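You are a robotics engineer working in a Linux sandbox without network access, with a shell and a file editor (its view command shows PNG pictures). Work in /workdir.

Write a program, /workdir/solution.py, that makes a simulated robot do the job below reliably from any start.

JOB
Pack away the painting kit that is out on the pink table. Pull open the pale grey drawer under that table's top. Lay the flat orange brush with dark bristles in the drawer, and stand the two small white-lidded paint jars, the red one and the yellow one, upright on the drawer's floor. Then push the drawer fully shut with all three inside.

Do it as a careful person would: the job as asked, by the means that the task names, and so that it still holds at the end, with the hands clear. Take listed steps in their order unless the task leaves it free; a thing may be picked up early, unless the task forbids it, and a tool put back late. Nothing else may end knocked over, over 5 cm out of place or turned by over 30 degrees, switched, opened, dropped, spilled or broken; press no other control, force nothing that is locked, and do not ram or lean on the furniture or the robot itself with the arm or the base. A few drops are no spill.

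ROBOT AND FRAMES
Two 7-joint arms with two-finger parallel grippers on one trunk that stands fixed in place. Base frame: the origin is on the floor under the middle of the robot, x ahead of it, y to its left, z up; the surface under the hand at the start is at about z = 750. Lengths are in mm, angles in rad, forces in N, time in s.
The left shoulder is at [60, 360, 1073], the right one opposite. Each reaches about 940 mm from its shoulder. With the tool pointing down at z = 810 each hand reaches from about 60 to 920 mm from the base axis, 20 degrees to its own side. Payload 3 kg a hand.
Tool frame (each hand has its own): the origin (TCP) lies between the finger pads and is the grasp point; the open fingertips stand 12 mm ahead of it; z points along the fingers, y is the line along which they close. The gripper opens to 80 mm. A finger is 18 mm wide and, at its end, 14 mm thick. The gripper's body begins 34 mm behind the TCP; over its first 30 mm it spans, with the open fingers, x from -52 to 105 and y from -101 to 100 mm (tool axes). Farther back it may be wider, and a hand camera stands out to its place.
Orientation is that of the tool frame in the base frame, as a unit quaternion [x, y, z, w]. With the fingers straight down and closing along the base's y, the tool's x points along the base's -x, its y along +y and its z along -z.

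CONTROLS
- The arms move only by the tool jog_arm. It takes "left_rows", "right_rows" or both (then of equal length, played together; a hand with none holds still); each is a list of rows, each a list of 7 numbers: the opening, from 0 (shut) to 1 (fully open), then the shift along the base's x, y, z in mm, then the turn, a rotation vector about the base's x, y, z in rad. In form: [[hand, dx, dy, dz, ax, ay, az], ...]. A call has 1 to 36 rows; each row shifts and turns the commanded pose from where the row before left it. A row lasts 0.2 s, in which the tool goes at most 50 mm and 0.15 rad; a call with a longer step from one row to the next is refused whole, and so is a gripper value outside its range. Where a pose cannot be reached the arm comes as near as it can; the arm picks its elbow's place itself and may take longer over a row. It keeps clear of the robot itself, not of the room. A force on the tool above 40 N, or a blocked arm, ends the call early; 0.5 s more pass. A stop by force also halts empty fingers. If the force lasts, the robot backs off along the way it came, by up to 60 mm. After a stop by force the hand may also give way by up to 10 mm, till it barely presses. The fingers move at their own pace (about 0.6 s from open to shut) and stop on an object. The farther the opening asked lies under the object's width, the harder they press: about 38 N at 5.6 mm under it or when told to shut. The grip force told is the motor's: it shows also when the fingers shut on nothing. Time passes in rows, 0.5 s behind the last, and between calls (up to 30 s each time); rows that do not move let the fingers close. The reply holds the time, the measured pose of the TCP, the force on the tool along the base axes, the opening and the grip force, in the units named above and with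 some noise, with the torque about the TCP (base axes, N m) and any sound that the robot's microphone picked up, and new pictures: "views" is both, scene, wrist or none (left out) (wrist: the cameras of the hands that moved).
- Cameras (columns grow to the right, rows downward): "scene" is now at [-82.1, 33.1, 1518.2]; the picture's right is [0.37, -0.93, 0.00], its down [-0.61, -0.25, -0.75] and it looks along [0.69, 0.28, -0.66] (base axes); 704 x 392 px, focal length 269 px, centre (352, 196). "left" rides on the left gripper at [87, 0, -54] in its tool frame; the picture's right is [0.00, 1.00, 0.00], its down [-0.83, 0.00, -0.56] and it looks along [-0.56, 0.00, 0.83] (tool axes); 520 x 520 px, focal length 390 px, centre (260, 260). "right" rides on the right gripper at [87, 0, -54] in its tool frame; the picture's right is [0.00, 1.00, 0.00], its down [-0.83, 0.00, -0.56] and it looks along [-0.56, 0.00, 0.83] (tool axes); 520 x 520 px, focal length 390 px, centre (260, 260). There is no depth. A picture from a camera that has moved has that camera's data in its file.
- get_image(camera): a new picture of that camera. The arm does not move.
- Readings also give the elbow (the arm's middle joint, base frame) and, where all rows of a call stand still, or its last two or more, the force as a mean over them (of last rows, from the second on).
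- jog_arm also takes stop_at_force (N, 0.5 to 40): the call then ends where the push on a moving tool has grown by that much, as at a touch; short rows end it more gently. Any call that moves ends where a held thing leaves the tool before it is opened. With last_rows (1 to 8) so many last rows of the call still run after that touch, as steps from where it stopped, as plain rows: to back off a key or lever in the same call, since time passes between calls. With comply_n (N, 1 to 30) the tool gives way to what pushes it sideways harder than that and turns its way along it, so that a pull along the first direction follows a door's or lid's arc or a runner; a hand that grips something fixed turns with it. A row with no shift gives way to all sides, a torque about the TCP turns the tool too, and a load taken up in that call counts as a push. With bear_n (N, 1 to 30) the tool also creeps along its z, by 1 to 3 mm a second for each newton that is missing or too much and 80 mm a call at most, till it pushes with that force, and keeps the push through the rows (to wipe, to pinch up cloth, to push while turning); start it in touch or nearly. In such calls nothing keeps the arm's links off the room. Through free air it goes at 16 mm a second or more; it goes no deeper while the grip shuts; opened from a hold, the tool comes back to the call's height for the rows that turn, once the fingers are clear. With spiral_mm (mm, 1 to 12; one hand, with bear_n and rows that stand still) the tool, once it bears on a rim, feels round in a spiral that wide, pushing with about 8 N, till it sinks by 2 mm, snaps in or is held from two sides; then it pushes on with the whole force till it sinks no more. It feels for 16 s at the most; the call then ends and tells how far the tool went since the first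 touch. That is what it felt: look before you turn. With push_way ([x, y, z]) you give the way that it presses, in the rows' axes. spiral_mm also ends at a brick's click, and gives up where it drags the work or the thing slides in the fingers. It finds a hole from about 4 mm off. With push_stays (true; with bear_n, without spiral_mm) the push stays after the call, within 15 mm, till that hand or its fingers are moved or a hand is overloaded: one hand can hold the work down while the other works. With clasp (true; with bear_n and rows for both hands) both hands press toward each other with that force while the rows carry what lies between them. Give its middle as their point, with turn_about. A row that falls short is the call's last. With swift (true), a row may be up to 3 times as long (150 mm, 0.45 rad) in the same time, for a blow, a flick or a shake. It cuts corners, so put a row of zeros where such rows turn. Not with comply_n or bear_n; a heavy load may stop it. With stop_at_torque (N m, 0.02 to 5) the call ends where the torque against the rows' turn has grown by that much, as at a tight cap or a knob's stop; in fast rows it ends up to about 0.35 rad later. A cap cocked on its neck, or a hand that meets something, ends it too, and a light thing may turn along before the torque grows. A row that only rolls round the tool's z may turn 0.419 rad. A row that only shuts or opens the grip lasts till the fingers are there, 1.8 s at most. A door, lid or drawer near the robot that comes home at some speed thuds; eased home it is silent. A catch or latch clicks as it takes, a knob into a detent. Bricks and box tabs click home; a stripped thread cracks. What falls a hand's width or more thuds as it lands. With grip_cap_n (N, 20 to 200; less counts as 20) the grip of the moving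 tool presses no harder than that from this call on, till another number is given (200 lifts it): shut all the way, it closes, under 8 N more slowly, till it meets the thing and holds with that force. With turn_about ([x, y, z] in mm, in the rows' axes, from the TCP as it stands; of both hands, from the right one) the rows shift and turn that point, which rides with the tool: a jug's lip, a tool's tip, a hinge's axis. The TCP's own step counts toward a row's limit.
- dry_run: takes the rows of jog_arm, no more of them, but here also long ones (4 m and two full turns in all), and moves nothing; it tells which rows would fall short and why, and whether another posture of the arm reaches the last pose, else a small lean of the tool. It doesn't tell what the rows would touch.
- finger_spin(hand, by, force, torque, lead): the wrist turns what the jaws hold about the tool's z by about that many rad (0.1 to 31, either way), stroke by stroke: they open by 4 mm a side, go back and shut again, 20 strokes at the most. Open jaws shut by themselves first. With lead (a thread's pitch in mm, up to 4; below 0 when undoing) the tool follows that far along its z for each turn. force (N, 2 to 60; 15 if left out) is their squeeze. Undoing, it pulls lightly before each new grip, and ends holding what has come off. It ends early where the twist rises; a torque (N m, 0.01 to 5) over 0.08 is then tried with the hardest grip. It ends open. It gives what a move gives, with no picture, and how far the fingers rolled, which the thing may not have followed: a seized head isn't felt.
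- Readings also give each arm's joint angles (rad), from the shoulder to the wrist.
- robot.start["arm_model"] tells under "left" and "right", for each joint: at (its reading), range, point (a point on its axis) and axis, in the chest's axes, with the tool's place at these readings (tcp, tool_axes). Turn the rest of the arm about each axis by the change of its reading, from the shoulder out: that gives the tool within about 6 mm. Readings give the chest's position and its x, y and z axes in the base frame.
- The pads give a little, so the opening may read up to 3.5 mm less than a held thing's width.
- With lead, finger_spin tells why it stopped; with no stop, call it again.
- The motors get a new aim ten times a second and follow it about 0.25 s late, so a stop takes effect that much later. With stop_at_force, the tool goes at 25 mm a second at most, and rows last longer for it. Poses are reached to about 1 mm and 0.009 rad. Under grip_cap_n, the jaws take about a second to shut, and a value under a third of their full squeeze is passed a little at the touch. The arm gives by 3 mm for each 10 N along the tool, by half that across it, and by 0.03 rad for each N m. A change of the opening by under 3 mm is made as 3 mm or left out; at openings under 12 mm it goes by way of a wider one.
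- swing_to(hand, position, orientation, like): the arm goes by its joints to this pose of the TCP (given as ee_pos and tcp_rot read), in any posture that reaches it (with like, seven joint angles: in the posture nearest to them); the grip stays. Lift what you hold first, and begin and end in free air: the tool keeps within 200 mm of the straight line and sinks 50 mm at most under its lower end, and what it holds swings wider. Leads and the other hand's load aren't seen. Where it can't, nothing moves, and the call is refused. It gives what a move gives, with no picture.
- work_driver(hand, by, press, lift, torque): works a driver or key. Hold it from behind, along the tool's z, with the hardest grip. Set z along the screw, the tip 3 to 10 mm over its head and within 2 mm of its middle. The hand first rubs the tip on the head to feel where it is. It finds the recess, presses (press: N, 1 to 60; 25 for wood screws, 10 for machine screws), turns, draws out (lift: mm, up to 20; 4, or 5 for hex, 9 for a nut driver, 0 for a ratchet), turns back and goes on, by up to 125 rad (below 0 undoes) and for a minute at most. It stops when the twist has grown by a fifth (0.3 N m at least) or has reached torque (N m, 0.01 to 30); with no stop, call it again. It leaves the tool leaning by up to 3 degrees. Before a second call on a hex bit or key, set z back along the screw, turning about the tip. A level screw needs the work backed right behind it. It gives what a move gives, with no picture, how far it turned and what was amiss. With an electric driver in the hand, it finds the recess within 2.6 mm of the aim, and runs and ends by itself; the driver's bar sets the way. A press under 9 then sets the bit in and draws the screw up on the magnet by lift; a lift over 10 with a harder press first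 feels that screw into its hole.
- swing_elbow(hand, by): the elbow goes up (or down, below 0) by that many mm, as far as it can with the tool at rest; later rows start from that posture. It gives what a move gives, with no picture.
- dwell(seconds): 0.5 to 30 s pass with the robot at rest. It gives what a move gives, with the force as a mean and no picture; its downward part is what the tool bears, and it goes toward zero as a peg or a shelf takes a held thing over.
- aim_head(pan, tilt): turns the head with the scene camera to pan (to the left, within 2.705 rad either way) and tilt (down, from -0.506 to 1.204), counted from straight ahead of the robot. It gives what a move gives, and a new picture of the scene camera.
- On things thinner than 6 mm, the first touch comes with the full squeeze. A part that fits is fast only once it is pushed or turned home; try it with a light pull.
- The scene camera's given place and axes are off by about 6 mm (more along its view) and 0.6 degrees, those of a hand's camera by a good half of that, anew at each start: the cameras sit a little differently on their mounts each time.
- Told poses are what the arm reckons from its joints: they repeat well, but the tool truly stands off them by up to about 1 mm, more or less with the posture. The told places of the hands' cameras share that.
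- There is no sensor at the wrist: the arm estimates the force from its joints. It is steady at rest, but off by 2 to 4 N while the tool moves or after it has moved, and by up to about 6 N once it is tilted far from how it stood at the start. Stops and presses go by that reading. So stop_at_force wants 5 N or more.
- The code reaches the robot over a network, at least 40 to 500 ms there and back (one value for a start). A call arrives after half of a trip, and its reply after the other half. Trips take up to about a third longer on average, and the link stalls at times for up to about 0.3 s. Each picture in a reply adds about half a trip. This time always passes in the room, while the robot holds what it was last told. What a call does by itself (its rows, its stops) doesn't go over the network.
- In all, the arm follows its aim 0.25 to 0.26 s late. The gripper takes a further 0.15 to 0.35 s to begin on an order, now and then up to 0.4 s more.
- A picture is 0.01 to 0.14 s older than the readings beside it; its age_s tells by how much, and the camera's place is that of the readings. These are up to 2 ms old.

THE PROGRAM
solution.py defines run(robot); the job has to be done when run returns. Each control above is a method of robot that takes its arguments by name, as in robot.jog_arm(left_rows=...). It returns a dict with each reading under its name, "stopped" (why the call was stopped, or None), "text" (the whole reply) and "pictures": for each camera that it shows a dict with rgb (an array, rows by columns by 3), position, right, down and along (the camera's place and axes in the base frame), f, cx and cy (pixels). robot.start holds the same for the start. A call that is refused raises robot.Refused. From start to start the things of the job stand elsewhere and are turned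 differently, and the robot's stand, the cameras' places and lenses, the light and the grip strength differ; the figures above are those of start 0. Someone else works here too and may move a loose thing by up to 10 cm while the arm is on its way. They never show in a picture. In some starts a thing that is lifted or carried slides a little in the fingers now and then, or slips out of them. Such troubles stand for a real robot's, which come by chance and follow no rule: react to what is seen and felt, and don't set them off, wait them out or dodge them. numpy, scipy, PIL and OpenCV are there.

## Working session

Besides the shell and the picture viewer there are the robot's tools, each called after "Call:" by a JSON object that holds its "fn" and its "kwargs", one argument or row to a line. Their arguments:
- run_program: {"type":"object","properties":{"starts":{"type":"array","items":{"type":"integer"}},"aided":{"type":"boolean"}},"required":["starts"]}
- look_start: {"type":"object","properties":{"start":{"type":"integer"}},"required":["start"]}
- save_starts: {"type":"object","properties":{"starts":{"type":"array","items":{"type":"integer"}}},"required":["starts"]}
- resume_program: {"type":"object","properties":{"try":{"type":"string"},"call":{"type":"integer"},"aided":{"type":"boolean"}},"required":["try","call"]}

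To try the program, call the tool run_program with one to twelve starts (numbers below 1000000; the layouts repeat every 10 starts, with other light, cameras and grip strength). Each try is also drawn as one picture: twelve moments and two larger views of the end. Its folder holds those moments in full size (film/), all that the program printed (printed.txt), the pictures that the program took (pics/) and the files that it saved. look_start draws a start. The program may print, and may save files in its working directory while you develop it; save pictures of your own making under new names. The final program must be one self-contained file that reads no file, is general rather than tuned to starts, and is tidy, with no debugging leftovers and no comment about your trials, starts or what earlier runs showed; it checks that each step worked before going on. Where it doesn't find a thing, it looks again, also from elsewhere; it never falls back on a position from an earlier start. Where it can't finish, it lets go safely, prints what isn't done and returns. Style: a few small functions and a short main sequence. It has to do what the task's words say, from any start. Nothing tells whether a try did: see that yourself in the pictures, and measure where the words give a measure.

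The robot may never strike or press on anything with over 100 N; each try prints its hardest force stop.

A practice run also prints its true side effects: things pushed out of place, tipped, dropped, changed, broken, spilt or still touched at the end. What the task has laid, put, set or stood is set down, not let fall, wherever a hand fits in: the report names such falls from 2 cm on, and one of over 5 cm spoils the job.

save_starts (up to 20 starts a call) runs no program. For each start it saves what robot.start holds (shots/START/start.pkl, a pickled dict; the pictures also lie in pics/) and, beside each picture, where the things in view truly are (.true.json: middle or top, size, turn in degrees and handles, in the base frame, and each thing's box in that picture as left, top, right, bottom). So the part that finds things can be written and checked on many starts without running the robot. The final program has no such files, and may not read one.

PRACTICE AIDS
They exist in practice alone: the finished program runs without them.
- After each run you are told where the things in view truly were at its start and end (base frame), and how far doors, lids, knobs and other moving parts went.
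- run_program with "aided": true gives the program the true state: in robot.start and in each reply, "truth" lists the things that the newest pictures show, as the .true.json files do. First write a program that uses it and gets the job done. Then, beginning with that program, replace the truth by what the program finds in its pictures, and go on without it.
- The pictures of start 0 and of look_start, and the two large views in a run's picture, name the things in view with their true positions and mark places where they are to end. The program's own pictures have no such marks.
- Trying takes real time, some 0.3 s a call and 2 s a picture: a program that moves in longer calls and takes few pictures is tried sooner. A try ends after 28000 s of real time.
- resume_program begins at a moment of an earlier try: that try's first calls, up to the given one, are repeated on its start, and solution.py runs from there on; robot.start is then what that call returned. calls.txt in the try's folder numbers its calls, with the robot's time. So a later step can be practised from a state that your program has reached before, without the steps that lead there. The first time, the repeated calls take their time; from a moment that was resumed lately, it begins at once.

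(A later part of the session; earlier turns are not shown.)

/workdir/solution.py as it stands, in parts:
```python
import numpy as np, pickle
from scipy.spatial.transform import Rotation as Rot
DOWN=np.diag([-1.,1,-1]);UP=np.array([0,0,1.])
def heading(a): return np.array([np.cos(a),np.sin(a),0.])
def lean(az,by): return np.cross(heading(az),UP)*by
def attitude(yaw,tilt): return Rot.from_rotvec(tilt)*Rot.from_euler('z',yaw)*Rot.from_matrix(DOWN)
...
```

Call:
{"fn": "run_program", "kwargs": {
  "starts": [0,3,6],
  "aided": true
}}

```text
start 0: the program ran to its end; ended at 225 s after 140 calls; force stops 0; side effects: none; picture: runs/006_start0/film.png
truly, at the start (base frame, mm): pink table drawer middle [777.0, 137.0, 675.0], slid to 0.0 (shut 0.0, open 210.0); orange flat brush middle [780.0, 10.0, 753.0], turned -63.0 degrees; red paint jar middle [880.0, -120.0, 768.0], turned -90.0 degrees; yellow paint jar middle [860.0, 30.0, 768.0], turned -90.0 degrees; candle tin middle [609.0, 388.0, 763.0], turned -90.0 degrees; steel tweezers middle [668.0, 342.0, 754.0], turned 1.0 degrees; tweezers leaf middle [655.0, 350.0, 755.0], turned to -0.0 degrees (shut 6.0, open 0.0); curled wax shaving middle [703.0, 317.0, 751.0], turned -67.0 degrees; curled wax shaving middle [709.0, 326.0, 751.0], turned -42.0 degrees; curled wax shaving middle [716.0, 317.0, 751.0], turned 55.0 degrees; candle tin middle [687.0, 389.0, 763.0], turned -90.0 degrees; curled wax shaving middle [727.0, 329.0, 751.0], turned -2.0 degrees; candle tin middle [622.0, 450.0, 763.0], turned -90.0 degrees; boxed eraser middle [860.0, -260.0, 762.0], turned -90.0 degrees; curled wax shaving middle [728.0, 365.0, 751.0], turned 53.0 degrees; red paint jar lid middle [880.0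, -120.0, 784.0], turned -90.0 degrees
truly, at the end (base frame, mm): pink table drawer middle [777.0, 137.0, 675.0], slid to -0.0 (shut 0.0, open 210.0); orange flat brush middle [735.0, 134.0, 667.0], turned -45.0 degrees; red paint jar middle [756.0, 182.0, 682.0], turned -107.0 degrees; yellow paint jar middle [684.0, 97.0, 682.0], turned -71.0 degrees; yellow paint jar lid middle [684.0, 97.0, 698.0], turned -71.0 degrees; steel tweezers middle [668.0, 342.0, 754.0], turned 1.0 degrees; curled wax shaving middle [703.0, 317.0, 751.0], turned -67.0 degrees; candle tin middle [609.0, 388.0, 763.0], turned -90.0 degrees; curled wax shaving middle [716.0, 317.0, 751.0], turned 55.0 degrees; curled wax shaving middle [709.0, 326.0, 751.0], turned -42.0 degrees; red paint jar lid middle [756.0, 182.0, 698.0], turned -107.0 degrees; curled wax shaving middle [729.0, 318.0, 751.0], turned 81.0 degrees; curled wax shaving middle [727.0, 329.0, 751.0], turned -2.0 degrees; curled wax shaving middle [738.0, 318.0, 751.0], turned 105.0 degrees; curled wax shaving middle [755.0, 317.0, 751.0], turned 0.0 degrees; candle tin middle [687.0, 389.0, 763.0], turned -90.0 degrees
truly, parts that move: pink table drawer slides from 0 (shut) to 210 (open) mm: 0 at the start, 0 to 210 on the way, -0 at the end; tweezers leaf turns from 6 (shut) to 0 (open) degrees: -0 at the start, -0 to -0 on the way, -0 at the end; hot plate dial turns from 0 (shut) to 243 (open) degrees: 0 at the start, 0 to 0 on the way, 0 at the end; clear craft case lid turns from 0 (shut) to 170 (open) degrees: -0 at the start, -0 to -0 on the way, -0 at the end; bright pink case lid turns from 0 (shut) to 170 (open) degrees: 0 at the start, 0 to 0 on the way, 0 at the end; pale pink case lid turns from 0 (shut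) to 170 (open) degrees: 0 at the start, 0 to 0 on the way, 0 at the end; upper organiser drawer slides from 0 (shut) to 62 (open) mm: 0 at the start, 0 to 0 on the way, 0 at the end; lower organiser drawer slides from 0 (shut) to 62 (open) mm: 0 at the start, 0 to 0 on the way, 0 at the end
.0] stop=None []
t=195.8 left p=[474.8, 97.4, 697.3] F=[-0.5, 0.6, 2.5] w=37.9 g=37.9 q=[0.97, 0.71, -0.28, 2.26, 0.77, 0.26, -0.0] stop=stopped in row 5 (left hand): the force on the tool changed by as much as was asked; the commanded pose now lies on the row's line, as far along as the tool got []
t=196.9 left p=[474.8, 97.3, 697.2] F=[-0.4, 0.4, 2.0] w=37.9 g=37.8 q=[0.97, 0.71, -0.28, 2.26, 0.77, 0.26, -0.0] stop=stopped in row 3 (left hand): the force on the tool changed by as much as was asked; the commanded pose now lies on the row's line, as far along as the tool got []
jar touch 34.200000000000045
t=198.2 left p=[474.8, 97.4, 697.2] F=[0.1, -0.1, 0.8] w=53.9 g=0.0 q=[0.97, 0.71, -0.28, 2.26, 0.77, 0.26, -0.0] stop=None []
t=199.8 left p=[474.0, 98.1, 850.5] F=[1.5, 0.3, -0.1] w=53.9 g=0.1 q=[1.26, 0.3, -0.65, 2.42, 0.37, 0.51, 0.3] stop=None []
t=200.9 left p=[474.5, 97.2, 900.1] F=[0.4, -0.4, -1.7] w=53.9 g=0.0 q=[1.32, 0.16, -0.74, 2.42, 0.18, 0.61, 0.43] stop=None []
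t=204.9 left p=[401.3, 499.5, 1029.4] F=[-0.6, 0.9, 0.3] w=53.9 g=0.1 q=[0.57, -0.81, -0.91, 2.64, -0.67, 1.17, 0.45] stop=None []
t=209.3 right p=[479.8, 136.2, 880.0] F=[0.4, -1.0, 2.3] w=80.1 g=0.0 q=[1.37, 0.63, -0.56, 1.8, 0.44, 0.84, 0.6] stop=None []
t=211.0 right p=[376.0, 136.7, 780.6] F=[-0.4, -0.3, 3.6] w=0.0 g=29.8 q=[2.02, 0.94, -0.84, 2.19, 0.35, 0.14, 1.12] stop=None []
t=212.6 right p=[373.6, 137.7, 709.8] F=[-1.0, -0.8, 2.9] w=0.0 g=29.5 q=[1.93, 1.09, -0.72, 2.09, 0.38, 0.07, 1.16] stop=None []
t=217.8 right p=[586.4, 138.3, 708.1] F=[-8.3, -2.0, 0.9] w=0.0 g=29.5 q=[1.38, 1.22, -0.63, 1.61, 0.27, 0.14, 0.93] stop=None []
t=220.8 right p=[611.3, 137.9, 708.1] F=[-2.7, -0.8, 1.4] w=0.0 g=29.3 q=[1.31, 1.24, -0.62, 1.53, 0.26, 0.18, 0.91] stop=stopped in row 12 (right hand): the force on the tool changed by as much as was asked; the commanded pose now lies on the row's line, as far along as the tool got []
t=222.0 right p=[611.6, 138.3, 707.7] F=[-2.0, -1.6, 2.5] w=0.0 g=29.6 q=[1.31, 1.24, -0.62, 1.53, 0.26, 0.18, 0.91] stop=stopped in row 3 (right hand): the force on the tool changed by as much as was asked; the commanded pose now lies on the row's line, as far along as the tool got []
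home -8.399999999999977
t=222.9 right p=[581.6, 137.8, 707.7] F=[-1.0, -0.2, 1.9] w=0.0 g=29.5 q=[1.38, 1.21, -0.63, 1.63, 0.26, 0.14, 0.93] stop=None []
t=224.7 right p=[529.4, 138.0, 879.3] F=[-0.3, -0.5, 0.6] w=0.0 g=29.7 q=[1.14, 0.67, -0.38, 1.66, 0.3, 0.87, 0.64] stop=None []

start 3: the program ran to its end; ended at 221 s after 142 calls; force stops 0; side effects: none; picture: runs/006_start3/film.png
truly, at the start (base frame, mm): pink table drawer middle [727.0, 237.0, 675.0], slid to 0.0 (shut 0.0, open 210.0); orange flat brush middle [616.0, 7.0, 753.0], turned -117.0 degrees; red paint jar middle [830.0, -20.0, 768.0], turned -90.0 degrees; yellow paint jar middle [810.0, 130.0, 768.0], turned -90.0 degrees; candle tin middle [559.0, 488.0, 763.0], turned -90.0 degrees; steel tweezers middle [618.0, 442.0, 754.0], turned 1.0 degrees; tweezers leaf middle [605.0, 451.0, 755.0], turned to -0.0 degrees (shut 6.0, open 0.0); candle tin middle [572.0, 550.0, 763.0], turned -90.0 degrees; candle tin middle [637.0, 489.0, 763.0], turned -90.0 degrees; curled wax shaving middle [653.0, 417.0, 751.0], turned -67.0 degrees; curled wax shaving middle [659.0, 427.0, 751.0], turned -42.0 degrees; curled wax shaving middle [666.0, 417.0, 751.0], turned 55.0 degrees; candle tin middle [639.0, 550.0, 763.0], turned -90.0 degrees; candle tin middle [555.0, 611.0, 763.0], turned -90.0 degrees; curled wax shaving middle [677.0, 429.0, 751.0], turned -2.0 degrees; curled wax shaving middle [678.0, 465.0, 751.0], turned 53.0 degrees
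truly, at the end (base frame, mm): pink table drawer middle [727.0, 237.0, 675.0], slid to -0.0 (shut 0.0, open 210.0); orange flat brush middle [689.0, 231.0, 667.0], turned -45.0 degrees; red paint jar middle [706.0, 282.0, 682.0], turned -111.0 degrees; yellow paint jar middle [635.0, 197.0, 682.0], turned -72.0 degrees; yellow paint jar lid middle [635.0, 197.0, 698.0], turned -72.0 degrees; steel tweezers middle [618.0, 442.0, 754.0], turned 1.0 degrees; curled wax shaving middle [653.0, 417.0, 751.0], turned -67.0 degrees; candle tin middle [559.0, 488.0, 763.0], turned -90.0 degrees; curled wax shaving middle [666.0, 417.0, 751.0], turned 55.0 degrees; curled wax shaving middle [659.0, 427.0, 751.0], turned -42.0 degrees; red paint jar lid middle [706.0, 282.0, 698.0], turned -111.0 degrees; curled wax shaving middle [679.0, 418.0, 751.0], turned 81.0 degrees; curled wax shaving middle [677.0, 429.0, 751.0], turned -2.0 degrees; curled wax shaving middle [688.0, 418.0, 751.0], turned 105.0 degrees; curled wax shaving middle [705.0, 417.0, 751.0], turned 0.0 degrees; candle tin middle [637.0, 489.0, 763.0], turned -90.0 degrees
truly, parts that move: pink table drawer slides from 0 (shut) to 210 (open) mm: 0 at the start, 0 to 210 on the way, -0 at the end; tweezers leaf turns from 6 (shut) to 0 (open) degrees: -0 at the start, -0 to -0 on the way, -0 at the end; clear craft case lid turns from 0 (shut) to 170 (open) degrees: -0 at the start, -0 to -0 on the way, -0 at the end; bright pink case lid turns from 0 (shut) to 170 (open) degrees: 0 at the start, 0 to 0 on the way, 0 at the end; pale pink case lid turns from 0 (shut) to 170 (open) degrees: 0 at the start, 0 to 0 on the way, 0 at the end; upper organiser drawer slides from 0 (shut) to 62 (open) mm: 0 at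 the start, 0 to 0 on the way, 0 at the end; lower organiser drawer slides from 0 (shut) to 62 (open) mm: 0 at the start, 0 to 0 on the way, 0 at the end
 -0.18] stop=None []
t=191.7 left p=[425.5, 197.1, 697.7] F=[1.6, 0.4, 0.3] w=37.6 g=43.7 q=[0.58, 0.6, -0.01, 2.54, 0.76, 0.01, -0.19] stop=stopped in row 5 (left hand): the force on the tool changed by as much as was asked; the commanded pose now lies on the row's line, as far along as the tool got []
t=192.8 left p=[425.6, 197.0, 697.7] F=[1.7, 0.5, 0.3] w=37.6 g=44.0 q=[0.58, 0.6, -0.01, 2.54, 0.76, 0.01, -0.19] stop=stopped in row 3 (left hand): the force on the tool changed by as much as was asked; the commanded pose now lies on the row's line, as far along as the tool got []
jar touch 34.700000000000045
t=193.8 left p=[425.5, 197.0, 697.6] F=[1.9, 0.2, -0.7] w=53.7 g=0.1 q=[0.58, 0.6, -0.01, 2.54, 0.76, 0.01, -0.19] stop=None []
t=195.4 left p=[425.5, 196.5, 849.5] F=[2.3, -0.7, -1.7] w=53.7 g=0.0 q=[1.08, 0.06, -0.64, 2.73, 0.1, 0.37, 0.34] stop=None []
t=196.4 left p=[425.8, 197.4, 900.4] F=[1.9, -0.6, -0.9] w=53.7 g=0.2 q=[1.04, -0.14, -0.65, 2.72, -0.16, 0.54, 0.53] stop=None []
t=199.0 left p=[399.2, 500.6, 1030.2] F=[1.8, -1.2, 0.4] w=53.7 g=0.1 q=[0.44, -0.72, -0.8, 2.66, -0.56, 1.1, 0.35] stop=None []
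t=204.7 right p=[430.7, 237.1, 880.8] F=[-0.1, -0.5, -0.8] w=80.0 g=0.0 q=[1.57, 0.84, -0.7, 1.54, 0.61, 1.0, 0.69] stop=None []
t=206.5 right p=[325.5, 237.2, 779.9] F=[0.5, -0.7, 3.0] w=0.0 g=31.8 q=[2.13, 1.13, -0.92, 1.88, 0.5, 0.43, 1.15] stop=None []
t=208.9 right p=[325.4, 236.8, 709.8] F=[0.1, 1.4, 2.6] w=0.0 g=31.3 q=[2.06, 1.26, -0.83, 1.78, 0.52, 0.37, 1.2] stop=None []
t=213.8 right p=[537.6, 238.3, 708.2] F=[-8.2, 2.3, -3.0] w=0.0 g=31.1 q=[1.54, 1.4, -0.78, 1.33, 0.47, 0.42, 0.99] stop=None []
t=216.7 right p=[561.3, 238.0, 708.4] F=[-4.2, -1.0, 0.9] w=0.0 g=31.4 q=[1.48, 1.43, -0.78, 1.24, 0.45, 0.44, 0.98] stop=stopped in row 11 (right hand): the force on the tool changed by as much as was asked; the commanded pose now lies on the row's line, as far along as the tool got []
t=218.0 right p=[561.8, 238.7, 707.8] F=[-3.1, -1.3, 0.8] w=0.0 g=31.1 q=[1.48, 1.43, -0.78, 1.24, 0.45, 0.44, 0.98] stop=stopped in row 3 (right hand): the force on the tool changed by as much as was asked; the commanded pose now lies on the row's line, as far along as the tool got []
home -8.200000000000045
t=218.9 right p=[531.6, 238.3, 708.5] F=[1.0, 0.1, 1.7] w=0.0 g=31.1 q=[1.56, 1.38, -0.78, 1.35, 0.45, 0.41, 1.0] stop=None []
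t=220.8 right p=[480.9, 236.4, 879.5] F=[2.2, 1.1, 0.8] w=0.0 g=31.5 q=[1.38, 0.88, -0.59, 1.38, 0.52, 1.04, 0.7] stop=None []

start 6: the program ran to its end; ended at 105 s after 72 calls; force stops 0; side effects: jar h tipped; picture: runs/006_start6/film.png
truly, at the start (base frame, mm): pink table drawer middle [646.0, -381.0, 675.0], slid to 0.0 (shut 0.0, open 210.0); orange flat brush middle [699.0, -484.0, 753.0], turned 123.0 degrees; red paint jar middle [538.0, -636.0, 768.0], turned -135.0 degrees; yellow paint jar middle [629.0, -516.0, 768.0], turned -135.0 degrees; red paint jar lid middle [538.0, -636.0, 784.0], turned -135.0 degrees; candle tin middle [705.0, -85.0, 763.0], turned -135.0 degrees; boxed eraser middle [424.0, -721.0, 762.0], turned -135.0 degrees; steel tweezers middle [714.0, -160.0, 754.0], turned -44.0 degrees; tweezers leaf middle [711.0, -144.0, 755.0], turned to -0.0 degrees (shut 6.0, open 0.0); candle tin middle [758.0, -51.0, 763.0], turned -135.0 degrees; yellow paint jar lid middle [629.0, -516.0, 784.0], turned -135.0 degrees; candle tin middle [761.0, -140.0, 763.0], turned -135.0 degrees; curled wax shaving middle [721.0, -202.0, 751.0], turned -112.0 degrees; curled wax shaving middle [732.0, -199.0, 751.0], turned -87.0 degrees; candle tin middle [789.0, 4.0, 763.0], turned -135.0 degrees; curled wax shaving middle [731.0, -211.0, 751.0], turned 10.0 degrees
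truly, at the end (base frame, mm): pink table drawer middle [498.0, -233.0, 675.0], slid to 210.0 (shut 0.0, open 210.0); orange flat brush middle [462.0, -201.0, 667.0], turned -179.0 degrees; floor of the pink table drawer top [479.0, -214.0, 663.0], turned -135.0 degrees; red paint jar middle [446.0, -477.0, 767.0], turned -98.0 degrees; yellow paint jar middle [629.0, -516.0, 768.0], turned -135.0 degrees; red paint jar lid middle [430.0, -476.0, 769.0], turned -98.0 degrees; yellow paint jar lid middle [629.0, -516.0, 784.0], turned -135.0 degrees; boxed eraser middle [424.0, -721.0, 762.0], turned -135.0 degrees; toy mouse middle [645.0, -781.0, 803.0], turned -149.0 degrees; small film bag middle [777.0, -345.0, 752.0]; clear craft case lid middle [793.0, -594.0, 820.0], turned to -0.0 degrees (shut 0.0, open 170.0); toy frog middle [605.0, -812.0, 814.0], turned -149.0 degrees; clear craft case middle [803.0, -603.0, 820.0], turned -135.0 degrees; clear display stand middle [679.0, -783.0, 783.0], turned -135.0 degrees; curled wax shaving middle [721.0, -202.0, 751.0], turned -112.0 degrees; curled wax shaving middle [731.0, -211.0, 751.0], turned 10.0 degrees
truly, parts that move: pink table drawer slides from 0 (shut) to 210 (open) mm: 0 at the start, 0 to 210 on the way, 210 at the end; tweezers leaf turns from 6 (shut) to 0 (open) degrees: -0 at the start, -0 to -0 on the way, -0 at the end; bright pink case lid turns from 0 (shut) to 170 (open) degrees: 0 at the start, 0 to 0 on the way, 0 at the end; clear craft case lid turns from 0 (shut) to 170 (open) degrees: -0 at the start, -0 to -0 on the way, -0 at the end; upper organiser drawer slides from 0 (shut) to 62 (open) mm: 0 at the start, 0 to 0 on the way, 0 at the end; pale pink case lid turns from 0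 (shut) to 170 (open) degrees: 0 at the start, 0 to 0 on the way, 0 at the end; lower organiser drawer slides from 0 (shut) to 62 (open) mm: 0 at the start, 0 to 0 on the way, 0 at the end
] F=[-0.5, -0.6, -0.9] w=19.1 g=32.2 q=[0.29, 0.68, 0.01, 2.44, -0.36, 0.03, 0.66] stop=stopped in row 2 (right hand): the force on the tool changed by as much as was asked; the commanded pose now lies on the row's line, as far along as the tool got []
floor touch -72.79999999999995
t=83.6 right p=[466.1, -200.6, 677.2] F=[-0.3, -0.4, -0.9] w=30.4 g=0.1 q=[0.29, 0.68, 0.01, 2.44, -0.36, 0.03, 0.66] stop=None []
t=85.0 right p=[465.7, -200.3, 806.9] F=[0.5, -0.5, -0.9] w=30.4 g=0.0 q=[0.1, 0.26, 0.24, 2.59, -0.22, 0.3, 0.53] stop=None []
t=86.0 left p=[400.0, 499.7, 1030.7] F=[0.3, -0.4, 1.8] w=79.9 g=0.0 q=[0.08, -0.56, -0.46, 2.68, -0.29, 1.0, 0.14] stop=None []
t=86.9 left p=[400.0, 499.8, 1029.5] F=[-0.8, -1.2, 0.5] w=79.9 g=0.1 q=[0.08, -0.56, -0.46, 2.68, -0.29, 1.0, 0.14] stop=None []
t=90.1 right p=[539.1, -636.1, 848.7] F=[0.5, 0.9, -0.7] w=79.9 g=0.0 q=[-0.48, 0.37, -0.04, 2.21, 0.03, 0.56, -0.02] stop=None []
t=93.5 right p=[537.5, -636.5, 784.2] F=[0.0, -0.1, 0.9] w=79.9 g=0.1 q=[-0.48, 0.52, -0.04, 2.19, 0.04, 0.43, -0.03] stop=None []
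t=95.2 right p=[537.5, -636.6, 784.3] F=[0.2, -0.4, 1.2] w=34.3 g=31.8 q=[-0.48, 0.52, -0.04, 2.19, 0.04, 0.43, -0.03] stop=None []
t=96.7 right p=[536.9, -636.5, 832.6] F=[0.8, -1.3, -1.7] w=34.3 g=32.1 q=[-0.48, 0.4, -0.04, 2.21, 0.03, 0.52, -0.02] stop=None []
t=99.3 right p=[499.5, -464.9, 832.1] F=[0.8, -0.5, 0.1] w=0.0 g=24.7 q=[-0.22, 0.21, -0.02, 2.56, -0.0, 0.38, 0.41] stop=stopped in row 9 (right hand): the held thing left the tool; the commanded pose is now the measured one []
SLIP red paint jar stopped in row 9 (right hand): the held thing left the tool; the commanded pose is now the measured one
t=100.6 right p=[499.2, -465.0, 880.2] F=[1.1, -1.0, -0.8] w=79.9 g=0.1 q=[-0.22, 0.07, -0.02, 2.57, -0.0, 0.51, 0.41] stop=None []
{'name': 'red paint jar', 'centre': [446.0, -477.0, 767.0], 'size': [32.0, 32.0, 37.0], 'yaw': -98.0, 'tilt': 85, 'foot_top_z': [745.0, 789.0]}
t=101.8 left p=[400.1, 499.8, 1029.6] F=[-0.2, -2.6, 0.6] w=79.9 g=0.1 q=[0.08, -0.56, -0.46, 2.68, -0.29, 1.0, 0.14] stop=None []
t=102.7 left p=[400.1, 499.8, 1029.6] F=[-0.2, -2.6, 0.7] w=79.9 g=0.1 q=[0.08, -0.56, -0.46, 2.68, -0.29, 1.0, 0.14] stop=None []
t=104.7 right p=[447.0, -475.9, 843.3] F=[0.2, -0.7, -0.1] w=79.9 g=0.1 q=[-0.26, 0.08, -0.03, 2.72, -0.0, 0.35, 0.01] stop=None []
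LYING {'name': 'red paint jar', 'centre': [446.0, -477.0, 767.0], 'size': [32.0, 32.0, 37.0], 'yaw': -98.0, 'tilt': 85, 'foot_top_z': [745.0, 789.0]}
```

```bash
cd /workdir; python3 - <<'E'
s=open('solution.py').read()
s=s.replace("import numpy as np, pickle","import numpy as np, pickle\n_f=open('trace.txt','w')\ndef print(*a):\n    _f.write(' '.join(map(str,a))+'\\n');_f.flush()",1)
open('solution.py','w').write(s);open('aided1.py','w').write(s)
E
grep -hE "touch|depth|hook|home" runs/006_start*/printed.txt | tr '\n' ';'
```

```text
depth -3.9787519536058458;hook -183.2;table touch 12.0;floor touch -73.70000000000005;jar touch 34.200000000000045;jar touch 35.200000000000045;jar touch 49.10000000000002;jar touch 34.200000000000045;home -8.399999999999977;depth -4.028232745456734;hook -182.8;table touch 12.899999999999977;floor touch -72.10000000000002;jar touch 40.10000000000002;jar touch 40.799999999999955;jar touch 34.0;jar touch 34.700000000000045;home -8.200000000000045;depth -3.0286599047636846;hook -182.12841225706825;table touch 12.700000000000045;floor touch -72.79999999999995;
```

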